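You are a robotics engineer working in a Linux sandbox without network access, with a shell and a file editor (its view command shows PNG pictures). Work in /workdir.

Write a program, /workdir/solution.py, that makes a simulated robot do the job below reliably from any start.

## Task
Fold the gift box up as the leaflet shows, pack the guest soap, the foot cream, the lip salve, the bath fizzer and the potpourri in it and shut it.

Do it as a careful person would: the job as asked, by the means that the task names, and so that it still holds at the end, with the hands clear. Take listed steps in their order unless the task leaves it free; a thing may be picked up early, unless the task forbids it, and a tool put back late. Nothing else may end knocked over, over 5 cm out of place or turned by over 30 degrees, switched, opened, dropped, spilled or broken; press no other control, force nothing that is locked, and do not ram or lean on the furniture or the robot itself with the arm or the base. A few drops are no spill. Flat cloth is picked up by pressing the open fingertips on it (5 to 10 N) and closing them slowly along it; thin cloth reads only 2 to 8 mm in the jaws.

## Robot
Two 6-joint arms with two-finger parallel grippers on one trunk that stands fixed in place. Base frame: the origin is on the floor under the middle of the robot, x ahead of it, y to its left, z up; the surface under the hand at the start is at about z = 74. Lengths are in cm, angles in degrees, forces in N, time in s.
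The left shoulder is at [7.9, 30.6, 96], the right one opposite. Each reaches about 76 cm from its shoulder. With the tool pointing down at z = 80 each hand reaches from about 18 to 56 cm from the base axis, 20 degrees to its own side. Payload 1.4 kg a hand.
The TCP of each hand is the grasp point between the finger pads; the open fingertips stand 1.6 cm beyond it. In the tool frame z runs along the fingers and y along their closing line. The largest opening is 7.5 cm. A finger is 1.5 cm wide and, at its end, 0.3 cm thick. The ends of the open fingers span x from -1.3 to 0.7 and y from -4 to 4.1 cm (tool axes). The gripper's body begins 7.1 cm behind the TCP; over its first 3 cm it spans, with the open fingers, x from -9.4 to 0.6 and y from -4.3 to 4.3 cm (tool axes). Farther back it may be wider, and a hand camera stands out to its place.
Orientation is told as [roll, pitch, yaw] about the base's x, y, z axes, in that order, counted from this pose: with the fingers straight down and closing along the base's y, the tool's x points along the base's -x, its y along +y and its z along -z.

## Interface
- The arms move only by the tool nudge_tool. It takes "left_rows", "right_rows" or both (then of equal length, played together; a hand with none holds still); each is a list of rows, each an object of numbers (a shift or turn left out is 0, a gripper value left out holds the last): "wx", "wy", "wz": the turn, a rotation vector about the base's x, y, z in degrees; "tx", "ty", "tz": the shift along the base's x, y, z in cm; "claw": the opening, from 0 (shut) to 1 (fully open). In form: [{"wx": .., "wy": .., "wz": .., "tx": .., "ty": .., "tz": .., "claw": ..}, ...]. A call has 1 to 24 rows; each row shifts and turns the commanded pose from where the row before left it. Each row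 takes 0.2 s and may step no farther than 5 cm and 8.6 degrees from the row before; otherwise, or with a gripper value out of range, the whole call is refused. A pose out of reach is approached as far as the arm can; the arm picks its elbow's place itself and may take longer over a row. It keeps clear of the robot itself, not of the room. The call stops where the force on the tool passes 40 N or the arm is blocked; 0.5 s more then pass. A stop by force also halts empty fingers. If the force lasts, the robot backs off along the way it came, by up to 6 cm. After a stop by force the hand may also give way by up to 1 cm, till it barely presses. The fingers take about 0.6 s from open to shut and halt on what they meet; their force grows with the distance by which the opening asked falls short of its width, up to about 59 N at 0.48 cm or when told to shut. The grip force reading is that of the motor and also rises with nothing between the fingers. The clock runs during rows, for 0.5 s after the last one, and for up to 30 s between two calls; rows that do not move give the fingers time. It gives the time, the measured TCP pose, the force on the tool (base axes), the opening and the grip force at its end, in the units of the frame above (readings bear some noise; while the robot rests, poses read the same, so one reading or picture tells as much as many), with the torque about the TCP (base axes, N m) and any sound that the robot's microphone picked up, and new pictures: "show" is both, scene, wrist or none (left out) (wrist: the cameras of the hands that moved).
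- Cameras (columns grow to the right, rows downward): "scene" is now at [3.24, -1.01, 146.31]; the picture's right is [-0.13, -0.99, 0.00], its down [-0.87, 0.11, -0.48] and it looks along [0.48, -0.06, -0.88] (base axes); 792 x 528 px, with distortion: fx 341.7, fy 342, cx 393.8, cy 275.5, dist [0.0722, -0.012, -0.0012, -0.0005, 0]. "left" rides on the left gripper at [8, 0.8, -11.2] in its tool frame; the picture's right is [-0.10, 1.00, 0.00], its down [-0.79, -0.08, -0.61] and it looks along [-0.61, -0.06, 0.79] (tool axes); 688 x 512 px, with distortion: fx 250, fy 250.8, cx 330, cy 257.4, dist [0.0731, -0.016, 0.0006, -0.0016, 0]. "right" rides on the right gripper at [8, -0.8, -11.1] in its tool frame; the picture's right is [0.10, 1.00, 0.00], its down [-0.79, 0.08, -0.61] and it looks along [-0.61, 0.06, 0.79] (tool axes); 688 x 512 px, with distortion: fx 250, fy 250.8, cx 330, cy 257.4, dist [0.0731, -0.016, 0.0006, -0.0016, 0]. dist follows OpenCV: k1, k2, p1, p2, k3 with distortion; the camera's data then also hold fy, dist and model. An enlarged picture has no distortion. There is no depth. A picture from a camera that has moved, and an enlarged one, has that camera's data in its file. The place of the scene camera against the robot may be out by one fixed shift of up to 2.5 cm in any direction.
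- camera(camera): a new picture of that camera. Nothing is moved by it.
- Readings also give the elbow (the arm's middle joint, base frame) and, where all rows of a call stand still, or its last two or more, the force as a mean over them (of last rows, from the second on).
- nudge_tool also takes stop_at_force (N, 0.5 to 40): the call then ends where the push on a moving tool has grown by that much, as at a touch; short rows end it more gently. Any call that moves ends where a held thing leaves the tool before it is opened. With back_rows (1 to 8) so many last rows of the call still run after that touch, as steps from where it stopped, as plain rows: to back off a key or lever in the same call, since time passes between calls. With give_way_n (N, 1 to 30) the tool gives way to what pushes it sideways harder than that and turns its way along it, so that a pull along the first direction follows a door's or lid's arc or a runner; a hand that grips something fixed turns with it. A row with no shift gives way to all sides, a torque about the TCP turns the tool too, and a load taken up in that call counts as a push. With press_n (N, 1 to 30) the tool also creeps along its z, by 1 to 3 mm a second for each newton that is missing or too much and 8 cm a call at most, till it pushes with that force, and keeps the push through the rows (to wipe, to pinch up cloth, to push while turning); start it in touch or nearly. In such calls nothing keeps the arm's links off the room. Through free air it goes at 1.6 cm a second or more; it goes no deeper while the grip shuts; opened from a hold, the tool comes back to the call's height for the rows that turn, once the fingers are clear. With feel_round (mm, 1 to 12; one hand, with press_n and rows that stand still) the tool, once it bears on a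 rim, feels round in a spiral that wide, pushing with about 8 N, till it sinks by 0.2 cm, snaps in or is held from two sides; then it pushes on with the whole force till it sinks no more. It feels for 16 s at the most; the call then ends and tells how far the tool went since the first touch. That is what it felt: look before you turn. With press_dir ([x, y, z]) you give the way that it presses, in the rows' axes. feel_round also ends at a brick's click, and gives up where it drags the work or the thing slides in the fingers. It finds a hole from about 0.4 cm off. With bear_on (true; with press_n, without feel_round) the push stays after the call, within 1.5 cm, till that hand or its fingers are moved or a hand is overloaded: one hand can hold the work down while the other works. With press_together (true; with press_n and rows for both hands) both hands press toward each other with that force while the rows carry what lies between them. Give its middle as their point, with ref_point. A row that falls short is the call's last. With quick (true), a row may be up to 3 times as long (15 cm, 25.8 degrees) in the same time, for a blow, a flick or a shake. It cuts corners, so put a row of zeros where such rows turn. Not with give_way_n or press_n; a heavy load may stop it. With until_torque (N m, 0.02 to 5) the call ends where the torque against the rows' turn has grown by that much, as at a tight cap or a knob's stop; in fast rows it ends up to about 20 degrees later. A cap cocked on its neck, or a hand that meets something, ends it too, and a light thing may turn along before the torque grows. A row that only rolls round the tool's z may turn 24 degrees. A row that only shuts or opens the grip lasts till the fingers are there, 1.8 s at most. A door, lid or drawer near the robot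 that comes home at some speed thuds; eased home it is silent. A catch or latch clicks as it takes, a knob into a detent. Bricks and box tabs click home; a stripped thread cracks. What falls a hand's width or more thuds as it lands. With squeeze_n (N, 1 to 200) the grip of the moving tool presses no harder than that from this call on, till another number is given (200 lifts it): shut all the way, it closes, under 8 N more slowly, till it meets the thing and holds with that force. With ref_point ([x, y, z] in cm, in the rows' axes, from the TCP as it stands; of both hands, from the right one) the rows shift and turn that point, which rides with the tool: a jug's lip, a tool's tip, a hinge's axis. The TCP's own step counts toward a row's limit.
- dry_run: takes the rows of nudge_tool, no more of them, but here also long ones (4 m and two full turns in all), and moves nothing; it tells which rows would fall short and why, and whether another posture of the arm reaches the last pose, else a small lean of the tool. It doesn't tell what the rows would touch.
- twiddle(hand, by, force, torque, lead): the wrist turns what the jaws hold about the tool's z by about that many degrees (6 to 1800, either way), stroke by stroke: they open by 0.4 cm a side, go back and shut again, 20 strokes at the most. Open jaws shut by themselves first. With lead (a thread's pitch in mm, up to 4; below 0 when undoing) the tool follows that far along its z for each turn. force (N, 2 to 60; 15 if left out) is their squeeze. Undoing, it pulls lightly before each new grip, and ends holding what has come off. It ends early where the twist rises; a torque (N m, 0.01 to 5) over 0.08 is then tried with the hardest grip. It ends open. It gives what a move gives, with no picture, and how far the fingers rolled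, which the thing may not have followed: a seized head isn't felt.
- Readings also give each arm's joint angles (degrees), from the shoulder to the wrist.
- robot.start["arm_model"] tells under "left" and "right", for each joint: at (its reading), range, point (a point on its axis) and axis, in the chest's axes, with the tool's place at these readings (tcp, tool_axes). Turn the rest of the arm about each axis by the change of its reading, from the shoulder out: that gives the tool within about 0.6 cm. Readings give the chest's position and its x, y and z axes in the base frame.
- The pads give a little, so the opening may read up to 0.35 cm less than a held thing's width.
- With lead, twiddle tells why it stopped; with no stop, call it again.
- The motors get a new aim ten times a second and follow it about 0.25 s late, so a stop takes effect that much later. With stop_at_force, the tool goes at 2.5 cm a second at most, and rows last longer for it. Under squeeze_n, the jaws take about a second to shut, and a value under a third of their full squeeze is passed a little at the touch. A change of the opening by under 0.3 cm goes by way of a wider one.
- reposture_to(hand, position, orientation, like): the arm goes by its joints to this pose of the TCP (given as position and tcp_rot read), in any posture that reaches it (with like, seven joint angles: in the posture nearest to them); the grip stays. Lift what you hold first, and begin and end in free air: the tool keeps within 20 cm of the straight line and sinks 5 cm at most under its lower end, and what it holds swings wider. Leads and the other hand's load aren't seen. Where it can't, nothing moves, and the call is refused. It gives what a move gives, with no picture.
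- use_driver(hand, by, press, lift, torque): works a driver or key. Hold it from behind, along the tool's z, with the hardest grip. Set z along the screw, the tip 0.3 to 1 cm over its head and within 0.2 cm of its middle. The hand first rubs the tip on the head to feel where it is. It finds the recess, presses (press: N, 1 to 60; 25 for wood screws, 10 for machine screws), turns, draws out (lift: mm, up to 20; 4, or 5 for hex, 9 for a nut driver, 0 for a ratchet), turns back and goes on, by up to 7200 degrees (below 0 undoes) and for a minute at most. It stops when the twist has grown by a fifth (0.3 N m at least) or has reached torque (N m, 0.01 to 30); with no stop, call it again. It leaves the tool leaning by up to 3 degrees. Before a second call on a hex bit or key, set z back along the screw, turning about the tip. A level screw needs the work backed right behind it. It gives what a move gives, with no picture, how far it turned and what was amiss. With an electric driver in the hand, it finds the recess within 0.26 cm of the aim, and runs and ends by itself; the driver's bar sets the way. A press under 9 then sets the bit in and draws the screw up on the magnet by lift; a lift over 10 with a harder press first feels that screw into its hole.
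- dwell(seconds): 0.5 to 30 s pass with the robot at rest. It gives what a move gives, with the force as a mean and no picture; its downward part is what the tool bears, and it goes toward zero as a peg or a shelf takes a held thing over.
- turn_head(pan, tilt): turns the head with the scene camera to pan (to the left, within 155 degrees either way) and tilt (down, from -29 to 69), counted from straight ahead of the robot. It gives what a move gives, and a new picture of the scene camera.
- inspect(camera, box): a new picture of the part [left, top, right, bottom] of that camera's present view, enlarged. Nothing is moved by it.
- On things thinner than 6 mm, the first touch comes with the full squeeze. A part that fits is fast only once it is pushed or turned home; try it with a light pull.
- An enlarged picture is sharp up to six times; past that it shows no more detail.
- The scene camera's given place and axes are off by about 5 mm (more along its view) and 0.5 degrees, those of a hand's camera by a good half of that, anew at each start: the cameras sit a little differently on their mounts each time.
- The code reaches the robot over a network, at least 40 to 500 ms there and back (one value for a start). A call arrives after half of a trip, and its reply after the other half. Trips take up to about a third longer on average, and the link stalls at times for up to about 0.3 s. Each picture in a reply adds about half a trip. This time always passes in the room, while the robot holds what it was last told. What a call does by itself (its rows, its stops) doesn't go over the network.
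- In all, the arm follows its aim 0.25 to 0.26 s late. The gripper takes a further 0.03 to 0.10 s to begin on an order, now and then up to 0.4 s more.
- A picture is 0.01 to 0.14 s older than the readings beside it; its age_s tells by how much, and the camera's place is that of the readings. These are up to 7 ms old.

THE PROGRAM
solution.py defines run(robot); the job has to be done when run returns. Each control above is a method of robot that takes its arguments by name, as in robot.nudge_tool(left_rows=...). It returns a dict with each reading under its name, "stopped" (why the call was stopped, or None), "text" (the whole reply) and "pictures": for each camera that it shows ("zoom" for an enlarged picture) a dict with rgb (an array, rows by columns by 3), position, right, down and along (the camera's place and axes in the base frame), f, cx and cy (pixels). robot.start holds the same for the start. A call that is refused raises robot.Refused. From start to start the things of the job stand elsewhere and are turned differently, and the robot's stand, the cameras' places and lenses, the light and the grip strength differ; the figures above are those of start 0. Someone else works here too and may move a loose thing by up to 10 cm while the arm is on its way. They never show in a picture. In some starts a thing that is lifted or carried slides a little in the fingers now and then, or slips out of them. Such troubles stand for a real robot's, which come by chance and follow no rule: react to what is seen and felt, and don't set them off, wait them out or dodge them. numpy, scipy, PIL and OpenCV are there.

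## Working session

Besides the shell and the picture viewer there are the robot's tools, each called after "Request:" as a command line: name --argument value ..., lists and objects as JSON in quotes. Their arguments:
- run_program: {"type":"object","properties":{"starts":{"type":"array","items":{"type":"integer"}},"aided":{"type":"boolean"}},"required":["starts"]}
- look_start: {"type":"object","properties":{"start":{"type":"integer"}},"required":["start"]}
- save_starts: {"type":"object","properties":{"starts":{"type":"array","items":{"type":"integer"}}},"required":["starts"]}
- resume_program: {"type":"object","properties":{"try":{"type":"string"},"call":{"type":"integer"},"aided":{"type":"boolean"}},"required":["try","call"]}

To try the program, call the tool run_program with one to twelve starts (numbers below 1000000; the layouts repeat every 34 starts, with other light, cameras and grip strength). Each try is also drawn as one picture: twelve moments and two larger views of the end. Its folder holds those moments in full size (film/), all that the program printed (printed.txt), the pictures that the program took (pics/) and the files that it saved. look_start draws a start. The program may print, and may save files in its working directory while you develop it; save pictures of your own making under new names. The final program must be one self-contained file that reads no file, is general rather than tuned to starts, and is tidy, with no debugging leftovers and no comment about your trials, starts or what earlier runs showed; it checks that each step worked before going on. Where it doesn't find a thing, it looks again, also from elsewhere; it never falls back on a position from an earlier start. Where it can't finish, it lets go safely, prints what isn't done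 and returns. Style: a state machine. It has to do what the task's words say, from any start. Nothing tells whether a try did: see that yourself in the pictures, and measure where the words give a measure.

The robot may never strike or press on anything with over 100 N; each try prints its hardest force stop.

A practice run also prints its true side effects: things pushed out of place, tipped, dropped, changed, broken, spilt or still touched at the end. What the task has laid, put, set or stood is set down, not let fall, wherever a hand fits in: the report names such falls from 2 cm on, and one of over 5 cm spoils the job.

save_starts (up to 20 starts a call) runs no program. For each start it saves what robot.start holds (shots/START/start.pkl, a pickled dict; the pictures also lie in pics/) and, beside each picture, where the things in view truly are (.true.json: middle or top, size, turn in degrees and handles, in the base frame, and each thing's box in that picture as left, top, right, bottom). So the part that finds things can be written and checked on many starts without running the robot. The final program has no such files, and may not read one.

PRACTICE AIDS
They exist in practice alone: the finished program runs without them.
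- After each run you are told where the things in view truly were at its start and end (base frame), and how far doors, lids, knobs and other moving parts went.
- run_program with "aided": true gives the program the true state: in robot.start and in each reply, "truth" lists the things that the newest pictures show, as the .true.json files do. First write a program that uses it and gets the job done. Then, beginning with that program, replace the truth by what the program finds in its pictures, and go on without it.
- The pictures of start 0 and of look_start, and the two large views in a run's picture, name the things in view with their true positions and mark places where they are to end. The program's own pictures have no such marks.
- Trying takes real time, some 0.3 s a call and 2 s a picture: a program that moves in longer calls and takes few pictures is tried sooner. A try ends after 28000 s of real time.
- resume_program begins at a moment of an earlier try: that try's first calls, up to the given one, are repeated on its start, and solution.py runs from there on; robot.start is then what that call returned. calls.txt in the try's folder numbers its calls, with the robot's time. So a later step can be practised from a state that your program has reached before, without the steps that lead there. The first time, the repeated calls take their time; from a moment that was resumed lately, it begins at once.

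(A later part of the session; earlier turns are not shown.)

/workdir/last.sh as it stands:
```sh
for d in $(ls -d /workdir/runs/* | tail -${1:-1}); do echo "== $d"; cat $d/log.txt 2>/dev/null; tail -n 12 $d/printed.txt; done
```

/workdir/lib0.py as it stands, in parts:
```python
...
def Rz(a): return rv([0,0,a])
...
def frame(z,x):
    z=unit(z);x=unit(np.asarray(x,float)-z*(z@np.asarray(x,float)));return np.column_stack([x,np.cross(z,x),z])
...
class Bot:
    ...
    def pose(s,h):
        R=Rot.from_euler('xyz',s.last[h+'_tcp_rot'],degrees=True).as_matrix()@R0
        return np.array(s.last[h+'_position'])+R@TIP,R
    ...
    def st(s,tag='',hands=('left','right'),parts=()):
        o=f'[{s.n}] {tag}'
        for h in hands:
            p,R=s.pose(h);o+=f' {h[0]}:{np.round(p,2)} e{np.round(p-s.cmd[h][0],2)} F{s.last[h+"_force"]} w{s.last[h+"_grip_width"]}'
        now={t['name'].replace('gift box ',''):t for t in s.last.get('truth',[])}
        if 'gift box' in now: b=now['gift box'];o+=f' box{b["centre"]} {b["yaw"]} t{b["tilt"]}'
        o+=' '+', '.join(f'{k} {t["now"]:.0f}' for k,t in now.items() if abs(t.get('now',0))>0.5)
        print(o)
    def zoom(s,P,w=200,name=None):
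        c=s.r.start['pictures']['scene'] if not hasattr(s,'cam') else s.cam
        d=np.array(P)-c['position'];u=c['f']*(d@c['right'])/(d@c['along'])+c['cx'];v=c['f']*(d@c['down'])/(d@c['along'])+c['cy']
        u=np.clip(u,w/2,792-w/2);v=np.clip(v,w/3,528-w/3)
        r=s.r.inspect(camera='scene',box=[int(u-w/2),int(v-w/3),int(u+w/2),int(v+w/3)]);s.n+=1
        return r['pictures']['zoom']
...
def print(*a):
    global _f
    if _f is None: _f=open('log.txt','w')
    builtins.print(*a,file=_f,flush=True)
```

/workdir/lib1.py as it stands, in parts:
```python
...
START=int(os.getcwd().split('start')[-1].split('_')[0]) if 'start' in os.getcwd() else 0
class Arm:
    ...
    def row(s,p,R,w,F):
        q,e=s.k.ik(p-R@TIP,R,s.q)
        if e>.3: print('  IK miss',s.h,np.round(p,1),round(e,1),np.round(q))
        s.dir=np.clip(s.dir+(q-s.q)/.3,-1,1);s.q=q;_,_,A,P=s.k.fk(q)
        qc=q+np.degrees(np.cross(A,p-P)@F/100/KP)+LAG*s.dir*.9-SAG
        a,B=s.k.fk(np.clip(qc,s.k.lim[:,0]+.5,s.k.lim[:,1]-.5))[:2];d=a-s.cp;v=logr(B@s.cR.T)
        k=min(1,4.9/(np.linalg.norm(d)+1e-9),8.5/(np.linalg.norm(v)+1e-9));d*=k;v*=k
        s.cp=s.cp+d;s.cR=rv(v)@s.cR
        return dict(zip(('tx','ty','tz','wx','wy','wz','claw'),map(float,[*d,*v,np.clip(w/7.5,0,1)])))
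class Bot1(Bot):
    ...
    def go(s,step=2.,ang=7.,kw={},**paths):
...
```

```bash
cd /workdir; sh last.sh 2
```

```text
== /workdir/runs/009_start43
  IK miss right [ 27.6 -12.2  84. ] 2.5 [ 34.   0. 134.  42.  93. 118.]
  IK miss right [ 27.6 -12.2  81.2] 2.5 [ 34.   4. 138.  34.  93. 118.]
  IK miss right [ 27.6 -12.2  78.3] 2.5 [ 34.   9. 140.  27.  93. 118.]
  IK miss right [ 27.6 -12.2  75.5] 2.5 [ 34.  15. 142.  19.  93. 118.]
  IK miss right [ 27.6 -12.2  74.1] 2.5 [ 34.  19. 143.  15.  93. 118.]
  IK miss right [ 27.6 -12.2  74.1] 2.5 [ 34.  19. 143.  15.  93. 118.]
  IK miss right [ 27.6 -12.2  74.1] 2.5 [ 34.  19. 143.  15.  93. 118.]
  IK miss right [ 27.6 -12.2  74.1] 2.5 [ 34.  19. 143.  15.  93. 118.]
  IK miss right [ 27.6 -12.2  74.1] 2.5 [ 34.  19. 143.  15.  93. 118.]
[2]  l:[42.33  0.84 74.04] e[-0.31  0.34 -0.26] F[-1.3, 1.3, 14.0] w0.0 r:[ 26.89 -12.42  74.19] e[-0.73 -0.17  0.09] F[-1.0, -1.0, 7.3] w0.0 box[42.5, -7.5, 74.1] -1.0 t0 
  IK miss right [ 28.  -12.2  74.1] 2.4 [ 34.  19. 142.  15.  93. 118.]
  IK miss right [ 28.3 -12.3  74.1] 2.2 [ 33.  19. 142.  15.  93. 118.]
  IK miss right [ 28.3 -12.3  74.1] 2.2 [ 33.  19. 142.  15.  93. 118.]
  IK miss right [ 28.3 -12.3  74.1] 2.2 [ 33.  19. 142.  15.  93. 118.]
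[3]  r:[ 31.92 -11.12  75.38] e[3.61 1.14 1.28] F[-2.2, 0.3, 0.8] w0.0 box[42.5, -7.5, 74.1] -1.0 t0 
  IK miss right [ 28.4 -12.3  74.5] 2.2 [ 33.  19. 141.  16.  93. 118.]
  IK miss right [ 28.4 -12.3  74.9] 2.2 [ 33.  18. 141.  17.  93. 118.]
[4] 10 r:[ 31.5  -11.39  75.95] e[3.07 0.86 1.07] F[0.8, -0.5, -2.4] w0.0 box[42.5, -7.5, 74.1] -1.0 t0 
  IK miss right [ 28.6 -12.3  75.3] 2.1 [ 33.  17. 141.  19.  93. 118.]
  IK miss right [ 28.7 -12.3  75.7] 2.0 [ 33.  16. 140.  20.  93. 118.]
  IK miss right [ 28.8 -12.3  76.2] 2.0 [ 33.  16. 140.  21.  93. 118.]
[5] 25 r:[ 31.44 -11.58  77.03] e[2.6  0.68 0.87] F[2.0, 2.0, -3.8] w0.0 box[42.5, -7.5, 74.1] -1.0 t0 
  IK miss right [ 29.1 -12.3  76.5] 1.9 [ 32.  15. 139.  22.  93. 118.]
  IK miss right [ 29.3 -12.3  76.9] 1.8 [ 32.  15. 138.  23.  92. 118.]
  IK miss right [ 29.5 -12.3  77.3] 1.7 [ 32.  14. 137.  24.  92. 118.]
[6] 40 r:[ 31.59 -12.    77.79] e[2.05 0.27 0.52] F[-3.7, -0.9, -2.2] w0.0 box[42.5, -7.5, 74.1] -1.0 t0 
  IK miss right [ 29.9 -12.3  77.6] 1.5 [ 31.  14. 137.  25.  92. 118.]
  IK miss right [ 30.2 -12.3  77.9] 1.4 [ 31.  14. 136.  26.  92. 118.]
  IK miss right [ 30.5 -12.3  78.2] 1.3 [ 31.  14. 135.  27.  92. 118.]
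[7] 55 r:[ 31.82 -12.22  78.4 ] e[1.29 0.07 0.22] F[-1.0, -1.1, -1.3] w0.0 box[42.5, -7.5, 74.1] -1.0 t0 
  IK miss right [ 30.7 -12.3  77.1] 1.2 [ 30.  16. 135.  25.  92. 118.]
  IK miss right [ 30.9 -12.3  76. ] 1.1 [ 30.  19. 135.  22.  92. 118.]
[9]  r:[ 30.69 -12.34  75.88] e[-0.23 -0.04 -0.12] F[0.7, 0.8, 3.3] w0.0 box[42.5, -7.5, 74.1] -1.0 t0 
  IK miss right [ 31.3 -12.3  76.5] 1.0 [ 30.  18. 134.  24.  92. 118.]
  IK miss right [ 31.7 -12.3  77. ] 0.8 [ 29.  18. 133.  25.  92. 118.]
  IK miss right [ 32.2 -12.3  77.6] 0.7 [ 29.  18. 132.  27.  92. 118.]
  IK miss right [ 32.2 -12.3  77.6] 0.7 [ 29.  18. 132.  27.  92. 118.]
  IK miss right [ 32.2 -12.3  77.6] 0.7 [ 29.  18. 132.  27.  92. 118.]
  IK miss right [ 32.2 -12.3  77.6] 0.7 [ 29.  18. 132.  27.  92. 118.]
[10] 70 r:[ 32.11 -12.39  77.55] e[-0.05 -0.07 -0.02] F[-0.4, 0.2, -3.0] w0.0 box[42.5, -7.5, 74.1] -1.0 t0 
  IK miss right [ 32.2 -12.3  77.6] 0.7 [ 29.  18. 132.  27.  92. 118.]
  IK miss right [ 32.2 -12.3  77.6] 0.7 [ 29.  18. 132.  27.  92. 118.]
  IK miss right [ 31.2 -12.3  77.3] 1.0 [ 30.  17. 134.  25.  92. 118.]
  IK miss right [ 30.3 -12.3  76.9] 1.4 [ 31.  16. 136.  24.  92. 118.]
  IK miss right [ 29.3 -12.3  76.6] 1.8 [ 32.  15. 138.  23.  92. 118.]
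  IK miss right [ 28.4 -12.3  76.3] 2.2 [ 33.  15. 140.  21.  93. 118.]
  IK miss right [ 27.4 -12.2  76. ] 2.6 [ 34.  14. 143.  20.  93. 118.]
[11] rel box[42.5, -7.5, 74.1] -1.0 t0 
  IK miss right [ 28.3 -12.3  76.3] 2.2 [ 33.  15. 141.  21.  93. 118.]
  IK miss right [ 29.1 -12.3  76.5] 1.8 [ 32.  15. 139.  22.  93. 118.]
  IK miss right [ 30.  -12.3  76.8] 1.5 [ 31.  16. 137.  23.  92. 118.]
  IK miss right [ 30.9 -12.3  77. ] 1.1 [ 30.  17. 135.  25.  92. 118.]
  IK miss right [ 31.7 -12.3  77.3] 0.8 [ 29.  17. 133.  26.  92. 118.]
  IK miss right [ 32.6 -12.3  77.5] 0.5 [ 28.  18. 131.  27.  92. 118.]
[12] 90 r:[ 33.47 -12.33  77.77] e[ 0.02  0.01 -0.03] F[-3.6, -1.1, 1.2] w0.0 box[42.5, -7.5, 74.1] -1.0 t0 
  IK miss right [ 32.6 -12.3  77.5] 0.5 [ 28.  18. 131.  27.  92. 118.]
  IK miss right [ 31.7 -12.3  77.3] 0.8 [ 29.  17. 133.  26.  92. 118.]
  IK miss right [ 30.9 -12.3  77. ] 1.1 [ 30.  17. 135.  25.  92. 118.]
  IK miss right [ 30.  -12.3  76.8] 1.5 [ 31.  16. 137.  23.  92. 118.]
  IK miss right [ 29.1 -12.3  76.5] 1.8 [ 32.  15. 139.  22.  93. 118.]
  IK miss right [ 28.3 -12.3  76.3] 2.2 [ 33.  15. 141.  21.  93. 118.]
  IK miss right [ 27.4 -12.2  76. ] 2.6 [ 34.  14. 143.  20.  93. 118.]
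[13] rel box[42.5, -7.5, 74.1] -1.0 t0 
  IK miss right [ 28.3 -12.3  76.3] 2.2 [ 33.  15. 141.  21.  93. 118.]
  IK miss right [ 29.1 -12.3  76.5] 1.8 [ 32.  15. 139.  22.  93. 118.]
  IK miss right [ 30.  -12.3  76.8] 1.5 [ 31.  16. 137.  23.  92. 118.]
  IK miss right [ 30.9 -12.3  77. ] 1.1 [ 30.  17. 135.  25.  92. 118.]
  IK miss right [ 31.7 -12.3  77.3] 0.8 [ 29.  17. 133.  26.  92. 118.]
  IK miss right [ 32.6 -12.3  77.5] 0.5 [ 28.  18. 131.  27.  92. 118.]
[14] 110 r:[ 34.72 -12.27  77.67] e[-0.03  0.1   0.1 ] F[-3.5, -0.5, 1.2] w0.0 box[42.5, -7.5, 74.1] -1.0 t0 
  IK miss right [ 32.6 -12.3  77.5] 0.5 [ 28.  18. 131.  27.  92. 118.]
  IK miss right [ 31.7 -12.3  77.3] 0.8 [ 29.  17. 133.  26.  92. 118.]
  IK miss right [ 30.9 -12.3  77. ] 1.1 [ 30.  17. 135.  25.  92. 118.]
  IK miss right [ 30.  -12.3  76.8] 1.5 [ 31.  16. 137.  23.  92. 118.]
  IK miss right [ 29.1 -12.3  76.5] 1.8 [ 32.  15. 139.  22.  93. 118.]
  IK miss right [ 28.3 -12.3  76.3] 2.2 [ 33.  15. 141.  21.  93. 118.]
  IK miss right [ 27.4 -12.2  76. ] 2.6 [ 34.  14. 143.  20.  93. 118.]
[15] rel box[42.5, -7.5, 74.1] -1.0 t0 
  IK miss right [ 27.4 -12.2  76. ] 2.6 [ 34.  14. 143.  20.  93. 118.]
[16] wait box[42.5, -7.5, 74.1] -1.0 t0 
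  IK miss right [ 27.4 -12.2  76. ] 2.6 [ 34.  14. 143.  20.  93. 118.]
[17] wait box[42.5, -7.5, 74.1] -1.0 t0 
  IK miss right [ 28.3 -12.3  76.3] 2.2 [ 33.  15. 141.  21.  93. 118.]
  IK miss right [ 29.1 -12.3  76.5] 1.8 [ 32.  15. 139.  22.  93. 118.]
  IK miss right [ 30.  -12.3  76.8] 1.5 [ 31.  16. 137.  23.  92. 118.]
  IK miss right [ 30.9 -12.3  77. ] 1.1 [ 30.  17. 135.  25.  92. 118.]
  IK miss right [ 31.7 -12.3  77.3] 0.8 [ 29.  17. 133.  26.  92. 118.]
  IK miss right [ 32.6 -12.3  77.5] 0.5 [ 28.  18. 131.  27.  92. 118.]
[18] 130 r:[ 36.02 -12.38  77.06] e[0.13 0.01 0.15] F[-3.9, -1.4, 1.3] w0.0 box[42.5, -7.5, 74.1] -1.0 t0 
  IK miss right [ 32.6 -12.3  77.5] 0.5 [ 28.  18. 131.  27.  92. 118.]
  IK miss right [ 31.7 -12.3  77.3] 0.8 [ 29.  17. 133.  26.  92. 118.]
  IK miss right [ 30.9 -12.3  77. ] 1.1 [ 30.  17. 135.  25.  92. 118.]
  IK miss right [ 30.  -12.3  76.8] 1.5 [ 31.  16. 137.  23.  92. 118.]
  IK miss right [ 29.1 -12.3  76.5] 1.8 [ 32.  15. 139.  22.  93. 118.]
  IK miss right [ 28.3 -12.3  76.3] 2.2 [ 33.  15. 141.  21.  93. 118.]
  IK miss right [ 27.4 -12.2  76. ] 2.6 [ 34.  14. 143.  20.  93. 118.]
[19] rel box[42.5, -7.5, 74.1] -1.0 t0 
  IK miss right [ 28.3 -12.3  76.3] 2.2 [ 33.  15. 141.  21.  93. 118.]
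  IK miss right [ 29.1 -12.3  76.5] 1.8 [ 32.  15. 139.  22.  93. 118.]
  IK miss right [ 30.  -12.3  76.8] 1.5 [ 31.  16. 137.  23.  92. 118.]
  IK miss right [ 30.9 -12.3  77. ] 1.1 [ 30.  17. 135.  25.  92. 118.]
  IK miss right [ 31.7 -12.3  77.3] 0.8 [ 29.  17. 133.  26.  92. 118.]
  IK miss right [ 32.6 -12.3  77.5] 0.5 [ 28.  18. 131.  27.  92. 118.]
[20] 150 r:[ 36.79 -12.45  76.06] e[ 0.05 -0.05  0.16] F[-4.1, -0.4, 1.1] w0.0 box[42.5, -7.5, 74.1] -1.0 t0 
  IK miss right [ 32.6 -12.3  77.5] 0.5 [ 28.  18. 131.  27.  92. 118.]
  IK miss right [ 31.7 -12.3  77.3] 0.8 [ 29.  17. 133.  26.  92. 118.]
  IK miss right [ 30.9 -12.3  77. ] 1.1 [ 30.  17. 135.  25.  92. 118.]
  IK miss right [ 30.  -12.3  76.8] 1.5 [ 31.  16. 137.  23.  92. 118.]
  IK miss right [ 29.1 -12.3  76.5] 1.8 [ 32.  15. 139.  22.  93. 118.]
  IK miss right [ 28.3 -12.3  76.3] 2.2 [ 33.  15. 141.  21.  93. 118.]
  IK miss right [ 27.4 -12.2  76. ] 2.6 [ 34.  14. 143.  20.  93. 118.]
[21] rel box[42.5, -7.5, 74.1] -1.0 t0 
  IK miss right [ 28.3 -12.3  76.3] 2.2 [ 33.  15. 141.  21.  93. 118.]
  IK miss right [ 29.1 -12.3  76.5] 1.8 [ 32.  15. 139.  22.  93. 118.]
  IK miss right [ 30.  -12.3  76.8] 1.5 [ 31.  16. 137.  23.  92. 118.]
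  IK miss right [ 30.9 -12.3  77. ] 1.1 [ 30.  17. 135.  25.  92. 118.]
  IK miss right [ 31.7 -12.3  77.3] 0.8 [ 29.  17. 133.  26.  92. 118.]
  IK miss right [ 32.6 -12.3  77.5] 0.5 [ 28.  18. 131.  27.  92. 118.]
[22] 170 r:[ 37.34 -12.35  74.83] e[0.14 0.05 0.17] F[-3.9, -0.8, 1.8] w0.0 box[42.5, -7.5, 74.1] -1.0 t0 
  IK miss right [ 32.6 -12.3  77.5] 0.5 [ 28.  18. 131.  27.  92. 118.]
  IK miss right [ 31.7 -12.3  77.3] 0.8 [ 29.  17. 133.  26.  92. 118.]
  IK miss right [ 30.9 -12.3  77. ] 1.1 [ 30.  17. 135.  25.  92. 118.]
  IK miss right [ 30.  -12.3  76.8] 1.5 [ 31.  16. 137.  23.  92. 118.]
  IK miss right [ 29.1 -12.3  76.5] 1.8 [ 32.  15. 139.  22.  93. 118.]
  IK miss right [ 28.3 -12.3  76.3] 2.2 [ 33.  15. 141.  21.  93. 118.]
  IK miss right [ 27.4 -12.2  76. ] 2.6 [ 34.  14. 143.  20.  93. 118.]
[23] rel box[42.5, -7.5, 74.1] -1.0 t0 
  IK miss right [ 27.4 -12.2  76. ] 2.6 [ 34.  14. 143.  20.  93. 118.]
[24] wait box[42.5, -7.5, 74.1] -1.0 t0 
  IK miss right [ 27.4 -12.2  76. ] 2.6 [ 34.  14. 143.  20.  93. 118.]
[25] wait box[42.5, -7.5, 74.1] -1.0 t0 
== /workdir/runs/009_start9
  IK miss right [ 27.6 -12.2  84. ] 2.5 [ 34.   0. 134.  42.  93. 118.]
  IK miss right [ 27.6 -12.2  81.2] 2.5 [ 34.   4. 138.  34.  93. 118.]
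  IK miss right [ 27.6 -12.2  78.3] 2.5 [ 34.   9. 140.  26.  93. 118.]
  IK miss right [ 27.6 -12.2  75.5] 2.5 [ 34.  15. 142.  18.  93. 118.]
  IK miss right [ 27.6 -12.2  74.1] 2.5 [ 34.  19. 143.  15.  93. 118.]
  IK miss right [ 27.6 -12.2  74.1] 2.5 [ 34.  19. 143.  15.  93. 118.]
  IK miss right [ 27.6 -12.2  74.1] 2.5 [ 34.  19. 143.  15.  93. 118.]
  IK miss right [ 27.6 -12.2  74.1] 2.5 [ 34.  19. 143.  15.  93. 118.]
  IK miss right [ 27.6 -12.2  74.1] 2.5 [ 34.  19. 143.  15.  93. 118.]
[2]  l:[42.4   0.8  74.05] e[-0.24  0.3  -0.25] F[1.6, -0.5, 14.4] w0.0 r:[ 26.85 -12.41  74.19] e[-0.77 -0.17  0.09] F[-0.2, 1.8, 6.6] w0.0 box[42.5, -7.5, 74.1] -1.0 t0 
  IK miss right [ 28.  -12.2  74.1] 2.4 [ 34.  19. 142.  15.  93. 118.]
  IK miss right [ 28.3 -12.3  74.1] 2.2 [ 33.  19. 142.  15.  93. 118.]
  IK miss right [ 28.3 -12.3  74.1] 2.2 [ 33.  19. 142.  15.  93. 118.]
  IK miss right [ 28.3 -12.3  74.1] 2.2 [ 33.  19. 142.  15.  93. 118.]
[3]  r:[ 29.49 -12.1   74.41] e[1.18 0.15 0.31] F[-5.9, -4.7, 1.2] w0.0 box[43.1, -7.5, 74.1] 1.0 t0 
  IK miss right [ 28.6 -12.3  74.4] 2.1 [ 33.  19. 141.  16.  93. 118.]
  IK miss right [ 28.8 -12.3  74.6] 2.0 [ 33.  19. 141.  17.  93. 118.]
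  IK miss right [ 29.  -12.3  74.9] 1.9 [ 32.  19. 140.  18.  93. 118.]
[4] 10 r:[ 32.07 -11.23  75.95] e[3.03 1.02 1.06] F[0.3, 1.2, -4.3] w0.0 box[43.2, -7.5, 74.1] 1.0 t0 
  IK miss right [ 29.2 -12.3  75.3] 1.8 [ 32.  18. 139.  19.  92. 118.]
  IK miss right [ 29.4 -12.3  75.7] 1.7 [ 32.  17. 139.  20.  92. 118.]
  IK miss right [ 29.5 -12.3  76.2] 1.7 [ 32.  17. 138.  21.  92. 118.]
[5] 25 r:[ 32.26 -11.56  77.  ] e[2.73 0.7  0.84] F[-2.9, -0.5, -0.9] w0.0 box[43.2, -7.5, 74.1] 1.0 t0 
  IK miss right [ 29.8 -12.3  76.5] 1.6 [ 31.  16. 138.  22.  92. 118.]
  IK miss right [ 30.  -12.3  76.9] 1.5 [ 31.  16. 137.  24.  92. 118.]
  IK miss right [ 30.2 -12.3  77.3] 1.4 [ 31.  15. 136.  25.  92. 118.]
[6] 40 r:[ 32.37 -11.94  77.78] e[2.12 0.34 0.5 ] F[0.0, -0.1, -3.5] w0.0 box[43.2, -7.5, 74.1] 1.0 t0 
  IK miss right [ 30.6 -12.3  77.6] 1.2 [ 31.  15. 135.  26.  92. 118.]
  IK miss right [ 30.9 -12.3  77.9] 1.1 [ 30.  15. 134.  27.  92. 118.]
  IK miss right [ 31.2 -12.3  78.2] 1.0 [ 30.  15. 133.  28.  92. 118.]
[7] 55 r:[ 32.88 -12.25  78.52] e[1.65 0.04 0.34] F[3.0, 3.7, -2.3] w0.0 box[43.2, -7.5, 74.1] 1.0 t0 
  IK miss right [ 31.4 -12.3  77.1] 0.9 [ 30.  17. 134.  25.  92. 118.]
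  IK miss right [ 31.6 -12.3  76. ] 0.8 [ 29.  20. 134.  22.  92. 118.]
[9]  r:[ 31.58 -12.53  75.94] e[-0.04 -0.23 -0.06] F[1.0, 1.6, 2.0] w0.0 box[43.2, -7.5, 74.1] 1.0 t0 
  IK miss right [ 32.  -12.3  76.5] 0.7 [ 29.  19. 133.  24.  92. 118.]
  IK miss right [ 32.4 -12.3  77. ] 0.5 [ 29.  19. 132.  26.  92. 118.]
  IK miss right [ 32.9 -12.3  77.6] 0.4 [ 28.  19. 130.  27.  92. 118.]
  IK miss right [ 32.9 -12.3  77.6] 0.4 [ 28.  19. 130.  27.  92. 118.]
  IK miss right [ 32.9 -12.3  77.6] 0.4 [ 28.  19. 130.  27.  92. 118.]
  IK miss right [ 32.9 -12.3  77.6] 0.4 [ 28.  19. 130.  27.  92. 118.]
[10] 70 r:[ 32.83 -12.36  77.51] e[-0.02 -0.04 -0.06] F[0.2, 0.6, -1.7] w0.0 box[43.2, -7.5, 74.1] 1.0 t0 
  IK miss right [ 32.9 -12.3  77.6] 0.4 [ 28.  19. 130.  27.  92. 118.]
  IK miss right [ 32.9 -12.3  77.6] 0.4 [ 28.  19. 130.  27.  92. 118.]
  IK miss right [ 31.9 -12.3  77.3] 0.7 [ 29.  18. 133.  26.  92. 118.]
  IK miss right [ 31.  -12.3  76.9] 1.1 [ 30.  17. 135.  24.  92. 118.]
  IK miss right [ 30.  -12.3  76.6] 1.5 [ 31.  16. 137.  23.  92. 118.]
  IK miss right [ 29.1 -12.3  76.3] 1.9 [ 32.  16. 139.  22.  93. 118.]
  IK miss right [ 28.1 -12.2  76. ] 2.3 [ 34.  15. 141.  20.  93. 118.]
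[11] rel box[43.2, -7.5, 74.1] 1.0 t0 
  IK miss right [ 29.  -12.3  76.3] 1.9 [ 32.  16. 139.  21.  93. 118.]
  IK miss right [ 29.8 -12.3  76.5] 1.5 [ 31.  16. 137.  23.  92. 118.]
  IK miss right [ 30.7 -12.3  76.8] 1.2 [ 30.  17. 135.  24.  92. 118.]
  IK miss right [ 31.6 -12.3  77. ] 0.9 [ 30.  18. 133.  25.  92. 118.]
  IK miss right [ 32.4 -12.3  77.3] 0.6 [ 29.  19. 131.  26.  92. 118.]
[12] 90 r:[ 34.21 -12.39  77.68] e[ 0.06 -0.05 -0.12] F[-2.7, -0.5, 1.0] w0.0 box[43.2, -7.5, 74.1] 1.0 t0 
  IK miss right [ 32.4 -12.3  77.3] 0.6 [ 29.  19. 131.  26.  92. 118.]
  IK miss right [ 31.6 -12.3  77. ] 0.9 [ 30.  18. 133.  25.  92. 118.]
  IK miss right [ 30.7 -12.3  76.8] 1.2 [ 30.  17. 135.  24.  92. 118.]
  IK miss right [ 29.8 -12.3  76.5] 1.5 [ 31.  16. 137.  23.  92. 118.]
  IK miss right [ 29.  -12.3  76.3] 1.9 [ 32.  16. 139.  21.  93. 118.]
  IK miss right [ 28.1 -12.2  76. ] 2.3 [ 34.  15. 141.  20.  93. 118.]
[13] rel box[43.2, -7.5, 74.1] 1.0 t0 
  IK miss right [ 29.  -12.3  76.3] 1.9 [ 32.  16. 139.  21.  93. 118.]
  IK miss right [ 29.8 -12.3  76.5] 1.5 [ 31.  16. 137.  23.  92. 118.]
  IK miss right [ 30.7 -12.3  76.8] 1.2 [ 30.  17. 135.  24.  92. 118.]
  IK miss right [ 31.6 -12.3  77. ] 0.9 [ 30.  18. 133.  25.  92. 118.]
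  IK miss right [ 32.4 -12.3  77.3] 0.6 [ 29.  19. 131.  26.  92. 118.]
[14] 110 r:[ 35.43 -12.35  77.63] e[-0.03  0.02  0.05] F[-2.8, -1.3, 0.8] w0.0 box[43.2, -7.5, 74.1] 1.0 t0 
  IK miss right [ 32.4 -12.3  77.3] 0.6 [ 29.  19. 131.  26.  92. 118.]
  IK miss right [ 31.6 -12.3  77. ] 0.9 [ 30.  18. 133.  25.  92. 118.]
  IK miss right [ 30.7 -12.3  76.8] 1.2 [ 30.  17. 135.  24.  92. 118.]
  IK miss right [ 29.8 -12.3  76.5] 1.5 [ 31.  16. 137.  23.  92. 118.]
  IK miss right [ 29.  -12.3  76.3] 1.9 [ 32.  16. 139.  21.  93. 118.]
  IK miss right [ 28.1 -12.2  76. ] 2.3 [ 34.  15. 141.  20.  93. 118.]
[15] rel box[43.2, -7.5, 74.1] 1.0 t0 
  IK miss right [ 28.1 -12.2  76. ] 2.3 [ 34.  15. 141.  20.  93. 118.]
[16] wait box[43.2, -7.5, 74.1] 1.0 t0 
  IK miss right [ 28.1 -12.2  76. ] 2.3 [ 34.  15. 141.  20.  93. 118.]
[17] wait box[43.2, -7.5, 74.1] 1.0 t0 
  IK miss right [ 29.  -12.3  76.3] 1.9 [ 32.  16. 139.  21.  93. 118.]
  IK miss right [ 29.8 -12.3  76.5] 1.5 [ 31.  16. 137.  23.  92. 118.]
  IK miss right [ 30.7 -12.3  76.8] 1.2 [ 30.  17. 135.  24.  92. 118.]
  IK miss right [ 31.6 -12.3  77. ] 0.9 [ 30.  18. 133.  25.  92. 118.]
  IK miss right [ 32.4 -12.3  77.3] 0.6 [ 29.  19. 131.  26.  92. 118.]
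[18] 130 r:[ 36.36 -12.43  76.9 ] e[-0.24 -0.04 -0.01] F[-3.3, -0.5, 1.6] w0.0 box[43.2, -7.5, 74.1] 1.0 t0 
  IK miss right [ 32.4 -12.3  77.3] 0.6 [ 29.  19. 131.  26.  92. 118.]
  IK miss right [ 31.6 -12.3  77. ] 0.9 [ 30.  18. 133.  25.  92. 118.]
  IK miss right [ 30.7 -12.3  76.8] 1.2 [ 30.  17. 135.  24.  92. 118.]
  IK miss right [ 29.8 -12.3  76.5] 1.5 [ 31.  16. 137.  23.  92. 118.]
  IK miss right [ 29.  -12.3  76.3] 1.9 [ 32.  16. 139.  21.  93. 118.]
  IK miss right [ 28.1 -12.2  76. ] 2.3 [ 34.  15. 141.  20.  93. 118.]
[19] rel box[43.2, -7.5, 74.1] 1.0 t0 
  IK miss right [ 29.  -12.3  76.3] 1.9 [ 32.  16. 139.  21.  93. 118.]
  IK miss right [ 29.8 -12.3  76.5] 1.5 [ 31.  16. 137.  23.  92. 118.]
  IK miss right [ 30.7 -12.3  76.8] 1.2 [ 30.  17. 135.  24.  92. 118.]
  IK miss right [ 31.6 -12.3  77. ] 0.9 [ 30.  18. 133.  25.  92. 118.]
  IK miss right [ 32.4 -12.3  77.3] 0.6 [ 29.  19. 131.  26.  92. 118.]
[20] 150 r:[ 37.74 -12.19  76.11] e[0.29 0.21 0.21] F[-0.8, 0.9, 1.1] w0.0 box[43.2, -7.5, 74.1] 1.0 t0 
  IK miss right [ 32.4 -12.3  77.3] 0.6 [ 29.  19. 131.  26.  92. 118.]
  IK miss right [ 31.6 -12.3  77. ] 0.9 [ 30.  18. 133.  25.  92. 118.]
  IK miss right [ 30.7 -12.3  76.8] 1.2 [ 30.  17. 135.  24.  92. 118.]
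  IK miss right [ 29.8 -12.3  76.5] 1.5 [ 31.  16. 137.  23.  92. 118.]
  IK miss right [ 29.  -12.3  76.3] 1.9 [ 32.  16. 139.  21.  93. 118.]
  IK miss right [ 28.1 -12.2  76. ] 2.3 [ 34.  15. 141.  20.  93. 118.]
[21] rel box[43.2, -7.5, 74.1] 1.0 t0 
  IK miss right [ 29.  -12.3  76.3] 1.9 [ 32.  16. 139.  21.  93. 118.]
  IK miss right [ 29.8 -12.3  76.5] 1.5 [ 31.  16. 137.  23.  92. 118.]
  IK miss right [ 30.7 -12.3  76.8] 1.2 [ 30.  17. 135.  24.  92. 118.]
  IK miss right [ 31.6 -12.3  77. ] 0.9 [ 30.  18. 133.  25.  92. 118.]
  IK miss right [ 32.4 -12.3  77.3] 0.6 [ 29.  19. 131.  26.  92. 118.]
[22] 170 r:[ 37.95 -12.28  74.77] e[0.06 0.13 0.12] F[-4.5, -0.8, 1.2] w0.0 box[43.2, -7.5, 74.1] 1.0 t0 
  IK miss right [ 32.4 -12.3  77.3] 0.6 [ 29.  19. 131.  26.  92. 118.]
  IK miss right [ 31.6 -12.3  77. ] 0.9 [ 30.  18. 133.  25.  92. 118.]
  IK miss right [ 30.7 -12.3  76.8] 1.2 [ 30.  17. 135.  24.  92. 118.]
  IK miss right [ 29.8 -12.3  76.5] 1.5 [ 31.  16. 137.  23.  92. 118.]
  IK miss right [ 29.  -12.3  76.3] 1.9 [ 32.  16. 139.  21.  93. 118.]
  IK miss right [ 28.1 -12.2  76. ] 2.3 [ 34.  15. 141.  20.  93. 118.]
[23] rel box[43.2, -7.5, 74.1] 1.0 t0 
  IK miss right [ 28.1 -12.2  76. ] 2.3 [ 34.  15. 141.  20.  93. 118.]
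[24] wait box[43.2, -7.5, 74.1] 1.0 t0 
  IK miss right [ 28.1 -12.2  76. ] 2.3 [ 34.  15. 141.  20.  93. 118.]
[25] wait box[43.2, -7.5, 74.1] 1.0 t0 
```

```bash
cd /workdir; python3 - <<'E'
s=open('lib1.py').read()
s=s.replace("        if e>.3: print('  IK miss',s.h,np.round(p,1),round(e,1),np.round(q))","        if e>.3 and not getattr(s,'miss',0): print('  IK miss',s.h,np.round(p,1),round(e,1),np.round(q))\n        s.miss=e>.3")
open('lib1.py','w').write(s)
E
cat > last.sh <<'E'
for d in $(ls -d /workdir/runs/* | tail -${1:-1}); do echo "== $d"; cut -c1-${3:-200} $d/log.txt 2>/dev/null | tail -n ${2:-40}; tail -n 6 $d/printed.txt; done
E
cat > solution.py <<'E'
import sys; sys.path.insert(0,'/workdir')
from lib1 import *
def run(robot):
    b=Bot1(robot);v=START//34
    def W(*p):
        t=b.T['gift box'];return np.array(t['centre'][:2]+[74.])+B@np.array(p,float)
    B=Rz(b.T['gift box']['yaw'])
    F=lambda z,x:B@frame(z,x)
    RL=F([0.1,-.5,-.85],[-1,0,0])
    RR=F([0.1,[.35,.1][v],-1],[0,-1,0]);Z=[0,0,0]
    b.go(left=[(W(0,7,10),RL,0),(W(0,7,1.5),)],right=[(W(-14.8,-5,10),RR,0),(W(-14.8,-5,1.5),)],step=3)
    b.go(left=[(W(0,7,.3),),(None,None,None,[0,0,-18])],right=[(W(-14.8,-5,.1),),(None,None,None,[0,0,-1.5])]);b.st()
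    z=b.pose('right')[0][2]-74
    b.go(right=[(W(-12,-5,z),)],step=.5);b.st('',['right'])
    p=b.pose('right')[0];b.A['right'].p=p;b.A['right'].F=np.array([2.5,0,-2])
    b.go(right=[(p,None,None,[5,0,-1.5]),(),(None,None,None,[5,0,1])]);b.st('',['right'])
    def arc(a,r): return p+B@[5.1-r*np.cos(np.radians(a)),0,r*np.sin(np.radians(a))]
    for a in (10,25,40,55):
        t=np.radians(a)
        b.go(right=[(arc(a,5.1),None,None,[4*np.cos(t),0,-4*np.sin(t)+1.5])],step=.5);b.st(a,['right'])
    if b.T['left side']['now']<20: return
    b.zoom(W(-10,0,0),180)
    b.go(right=[(W(-11.5,-5,2),None,None,Z)]);b.st('',['right'])
    for a in (70,90,110,130,150,170):
        b.go(right=[(arc(min(a,90),3.8),),(arc(min(a,130),3.8),),(arc(a,3.8),),()],step=1);b.st(a,['right'])
        b.go(right=[(arc(min(a,130),3.8),),(arc(min(a,90),3.8),),(W(-15,-5,2),)],step=1);b.st('rel',[])
        if a in(110,170):
            robot.dwell(seconds=15);b.go(right=[()]);b.st('wait',[])
    b.zoom(W(-10,0,0),180)
E
```

```text
(no output)
```

Request:
run_program --starts '[9,43]' --aided true

```text
start 9: the program ran to its end; ended at 16 s after 8 calls; force stops 0; side effects: gift is still touched; picture: runs/010_start9/film.png
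truly, at the start (base frame, cm): gift box middle [42.5, -7.5, 74.1], turned -1.0 degrees; guest soap middle [50.3, -32.5, 75.0], turned 91.0 degrees; gift box inside top [42.5, -7.4, 74.3], turned -1.0 degrees; foot cream middle [28.8, -29.9, 75.0], turned -88.0 degrees; lip salve middle [36.9, -38.0, 74.8], turned -151.0 degrees; bath fizzer middle [32.7, 35.5, 75.0], turned -148.0 degrees; potpourri middle [57.0, 28.7, 75.0], turned -102.0 degrees; gift box left back ear middle [31.6, 4.4, 74.1], turned to 0.0 degrees (shut 90.0, open 0.0); gift box left side middle [31.3, -7.3, 74.1], turned to 0.0 degrees (shut 90.0, open 0.0); gift box left lid wing middle [32.8, 16.0, 74.1], turned to 0.0 degrees (shut 90.0, open 0.0); gift box back wall middle [42.8, 4.2, 74.1], turned to -0.0 degrees (shut 90.0, open 0.0); gift box lid middle [43.0, 15.4, 74.1], turned to 0.0 degrees (shut 90.0, open 0.0); gift box left front ear middle [31.1, -19.0, 74.1], turned to -0.0 degrees (shut 90.0, open 0.0); gift box right back ear middle [54.0, 3.9, 74.1], turned to 0.0 degrees (shut 90.0, open 0.0); gift box front wall middle [42.3, -19.3, 74.1], turned to -0.0 degrees (shut 90.0, open 0.0); gift box lid flap middle [43.2, 26.1, 74.1], turned to 0.0 degrees (shut 90.0, open 0.0)
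truly, at the end (base frame, cm): gift box middle [42.6, -7.5, 74.1], turned -1.0 degrees; guest soap middle [50.3, -32.5, 75.0], turned 91.0 degrees; gift box inside top [42.6, -7.3, 74.3], turned -1.0 degrees; foot cream middle [28.8, -29.9, 75.0], turned -88.0 degrees; lip salve middle [36.9, -38.0, 74.8], turned -151.0 degrees; bath fizzer middle [32.7, 35.5, 75.0], turned -148.0 degrees; potpourri middle [57.0, 28.7, 75.0], turned -102.0 degrees; gift box back wall middle [42.8, 4.2, 74.1], turned to 0.1 degrees (shut 90.0, open 0.0); gift box left front ear middle [31.2, -19.1, 74.2], turned to 0.0 degrees (shut 90.0, open 0.0); gift box left side middle [31.4, -7.3, 74.2], turned to 1.4 degrees (shut 90.0, open 0.0); gift box left back ear middle [31.6, 4.4, 74.2], turned to 0.1 degrees (shut 90.0, open 0.0); gift box right back ear middle [54.0, 4.0, 74.2], turned to 0.1 degrees (shut 90.0, open 0.0); gift box front wall middle [42.4, -19.2, 74.2], turned to 0.0 degrees (shut 90.0, open 0.0); gift box right side middle [53.8, -7.7, 74.2], turned to 0.1 degrees (shut 90.0, open 0.0); gift box lid middle [43.0, 15.4, 74.2], turned to -0.1 degrees (shut 90.0, open 0.0); gift box wall top middle [42.3, -22.1, 74.2], turned to -0.0 degrees (shut 90.0, open 0.0)
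truly, parts that move: gift box left back ear turns from 90 (shut) to 0 (open) degrees: 0 at the start, 0 to 0.1 on the way, 0.1 at the end; gift box left side turns from 90 (shut) to 0 (open) degrees: 0 at the start, 0 to 1.4 on the way, 1.4 at the end; gift box left lid wing turns from 90 (shut) to 0 (open) degrees: 0 at the start, 0 to 0 on the way, 0 at the end; gift box back wall turns from 90 (shut) to 0 (open) degrees: -0 at the start, -0 to 0.1 on the way, 0.1 at the end; gift box lid turns from 90 (shut) to 0 (open) degrees: 0 at the start, -0.1 to 0 on the way, -0.1 at the end; gift box left front ear turns from 90 (shut) to 0 (open) degrees: -0 at the start, -0 to -0 on the way, 0 at the end; gift box right back ear turns from 90 (shut) to 0 (open) degrees: 0 at the start, 0 to 0.1 on the way, 0.1 at the end; gift box front wall turns from 90 (shut) to 0 (open) degrees: -0 at the start, -0 to -0 on the way, 0 at the end

start 43: the program ran to its end; ended at 15 s after 8 calls; force stops 0; side effects: gift is still touched; picture: runs/010_start43/film.png
truly, at the start (base frame, cm): gift box middle [42.5, -7.5, 74.1], turned -1.0 degrees; guest soap middle [50.3, -32.5, 75.0], turned 91.0 degrees; gift box inside top [42.5, -7.4, 74.3], turned -1.0 degrees; foot cream middle [28.8, -29.9, 75.0], turned -88.0 degrees; lip salve middle [36.9, -38.0, 74.8], turned -151.0 degrees; bath fizzer middle [32.7, 35.5, 75.0], turned -148.0 degrees; potpourri middle [57.0, 28.7, 75.0], turned -102.0 degrees; gift box left front ear middle [31.1, -19.0, 74.1], turned to -0.0 degrees (shut 90.0, open 0.0); gift box left side middle [31.3, -7.3, 74.1], turned to 0.0 degrees (shut 90.0, open 0.0); gift box front wall middle [42.3, -19.3, 74.1], turned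 to -0.0 degrees (shut 90.0, open 0.0); gift box wall top middle [42.2, -22.1, 74.1], turned to -0.0 degrees (shut 90.0, open 0.0); gift box inner wall middle [42.1, -25.0, 74.1], turned to 0.0 degrees (shut 90.0, open 0.0); gift box lid flap middle [43.2, 26.1, 74.1], turned to 0.0 degrees (shut 90.0, open 0.0); gift box left back ear middle [31.6, 4.4, 74.1], turned to 0.0 degrees (shut 90.0, open 0.0); gift box back wall middle [42.8, 4.2, 74.1], turned to -0.0 degrees (shut 90.0, open 0.0); gift box right front ear middle [53.4, -19.5, 74.1], turned to -0.0 degrees (shut 90.0, open 0.0)
truly, at the end (base frame, cm): gift box middle [42.6, -7.5, 74.1], turned -1.0 degrees; gift box inside top [42.6, -7.4, 74.3], turned -1.0 degrees; foot cream middle [28.8, -29.9, 75.0], turned -88.0 degrees; lip salve middle [36.9, -38.0, 74.8], turned -151.0 degrees; bath fizzer middle [32.7, 35.5, 75.0], turned -148.0 degrees; potpourri middle [57.0, 28.7, 75.0], turned -102.0 degrees; gift box back wall middle [42.8, 4.2, 74.1], turned to 0.1 degrees (shut 90.0, open 0.0); gift box left side middle [31.3, -7.3, 74.2], turned to 1.4 degrees (shut 90.0, open 0.0); gift box left front ear middle [31.1, -19.1, 74.2], turned to 0.0 degrees (shut 90.0, open 0.0); gift box left back ear middle [31.6, 4.3, 74.2], turned to 0.1 degrees (shut 90.0, open 0.0); gift box right back ear middle [54.0, 3.9, 74.2], turned to 0.1 degrees (shut 90.0, open 0.0); gift box front wall middle [42.3, -19.3, 74.2], turned to 0.0 degrees (shut 90.0, open 0.0); gift box right side middle [53.8, -7.7, 74.2], turned to 0.1 degrees (shut 90.0, open 0.0); gift box lid middle [43.0, 15.4, 74.2], turned to -0.1 degrees (shut 90.0, open 0.0); gift box wall top middle [42.3, -22.1, 74.2], turned to -0.0 degrees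 (shut 90.0, open 0.0); gift box inner wall middle [42.2, -25.0, 74.2], turned to -0.0 degrees (shut 90.0, open 0.0)
truly, parts that move: gift box left front ear turns from 90 (shut) to 0 (open) degrees: -0 at the start, -0 to -0 on the way, 0 at the end; gift box left side turns from 90 (shut) to 0 (open) degrees: 0 at the start, 0 to 1.4 on the way, 1.4 at the end; gift box front wall turns from 90 (shut) to 0 (open) degrees: -0 at the start, -0 to -0 on the way, 0 at the end; gift box wall top turns from 90 (shut) to 0 (open) degrees: -0 at the start, -0 to -0 on the way, -0 at the end; gift box inner wall turns from 90 (shut) to 0 (open) degrees: 0 at the start, 0 to 0 on the way, -0 at the end; gift box lid flap turns from 90 (shut) to 0 (open) degrees: 0 at the start, 0 to 0 on the way, 0 at the end; gift box left back ear turns from 90 (shut) to 0 (open) degrees: 0 at the start, 0 to 0.1 on the way, 0.1 at the end; gift box back wall turns from 90 (shut) to 0 (open) degrees: -0 at the start, -0 to 0.1 on the way, 0.1 at the end
```

```bash
cd /workdir; sh last.sh 2 26
```

```text
== /workdir/runs/010_start43
[2]  l:[42.2  -0.12 73.93] e[-0.42  0.38 -0.37] F[-0.7, 1.3, 19.9] w0.0 r:[ 27.39 -12.21  74.06] e[-0.22  0.03 -0.04] F[-0.4, -0.6, 3.9] w0.0 box[42.5, -7.5, 74.1] -1.0 t0 
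[3]  r:[ 27.7  -12.44  74.09] e[-2.71 -0.15  0.02] F[-8.6, -1.3, 6.7] w0.0 box[42.5, -7.5, 74.1] -1.0 t0 
[4]  r:[ 28.28 -12.34  74.24] e[0.58 0.09 0.15] F[0.8, 1.6, -2.0] w0.0 box[42.6, -7.5, 74.1] -1.0 t0 left side 1
[5] 10 r:[ 29.96 -11.39  75.88] e[2.18 1.05 0.9 ] F[-1.1, 1.6, -2.3] w0.0 box[42.6, -7.5, 74.1] -1.0 t0 left side 1
[6] 25 r:[ 30.68 -11.37  76.94] e[2.5  1.07 0.7 ] F[-0.8, 0.6, -2.7] w0.0 box[42.6, -7.5, 74.1] -1.0 t0 left side 1
[7] 40 r:[ 30.87 -11.68  77.95] e[1.98 0.78 0.59] F[-3.8, -1.9, -0.9] w0.0 box[42.6, -7.5, 74.1] -1.0 t0 left side 1
[8] 55 r:[ 31.22 -11.84  78.5 ] e[1.35 0.63 0.24] F[-1.4, 0.6, -3.3] w0.0 box[42.6, -7.5, 74.1] -1.0 t0 left side 1
== /workdir/runs/010_start9
[2]  l:[ 4.233e+01 -7.000e-02  7.393e+01] e[-0.29  0.43 -0.37] F[-0.9, 0.5, 20.6] w0.0 r:[ 27.29 -12.16  74.37] e[-0.32  0.08  0.27] F[-1.7, 0.3, 9.7] w0.0 box[42.5, -7.5, 74.1] -1.0 t0 
[3]  r:[ 27.54 -12.34  74.39] e[-2.88 -0.05  0.01] F[-9.2, -1.1, 9.6] w0.0 box[42.5, -7.5, 74.1] -1.0 t0 
[4]  r:[ 28.42 -12.23  74.6 ] e[0.88 0.11 0.22] F[0.4, 3.4, -3.3] w0.0 box[42.6, -7.5, 74.1] -1.0 t0 
[5] 10 r:[ 30.39 -11.38  76.51] e[2.78 0.95 1.24] F[0.0, 0.4, -1.6] w0.0 box[42.6, -7.5, 74.1] -1.0 t0 left side 1
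[6] 25 r:[ 30.84 -11.64  77.59] e[2.82 0.71 1.04] F[0.4, 1.6, -3.8] w0.0 box[42.6, -7.5, 74.1] -1.0 t0 left side 1
[7] 40 r:[ 30.98 -11.95  78.28] e[2.25 0.4  0.62] F[-0.7, 1.0, -3.8] w0.0 box[42.6, -7.5, 74.1] -1.0 t0 left side 1
[8] 55 r:[ 31.06 -12.26  78.86] e[1.35 0.12 0.3 ] F[-3.0, -0.3, -2.8] w0.0 box[42.6, -7.5, 74.1] -1.0 t0 left side 1
```

```bash
cd /workdir; echo "np.set_printoptions(suppress=True)" >> lib0.py; python3 - <<'E'
s=open('solution.py').read()
a=s.index("    z=b.pose");e=s.index("    def arc")
s=s[:a]+'''    for f in ([6,0,-1.5],[8,0,-1.5],[8,0,1]):
        p=b.pose('right')[0];b.A['right'].p=p
        b.go(right=[(p,None,None,f),()]);b.st('',['right'])
'''+s[e:]
s=s.replace("[4*np.cos(t),0,-4*np.sin(t)+1.5]","[(8-a/12)*np.cos(t),0,-(8-a/12)*np.sin(t)+1]")
open('solution.py','w').write(s)
E
```

```text
(no output)
```

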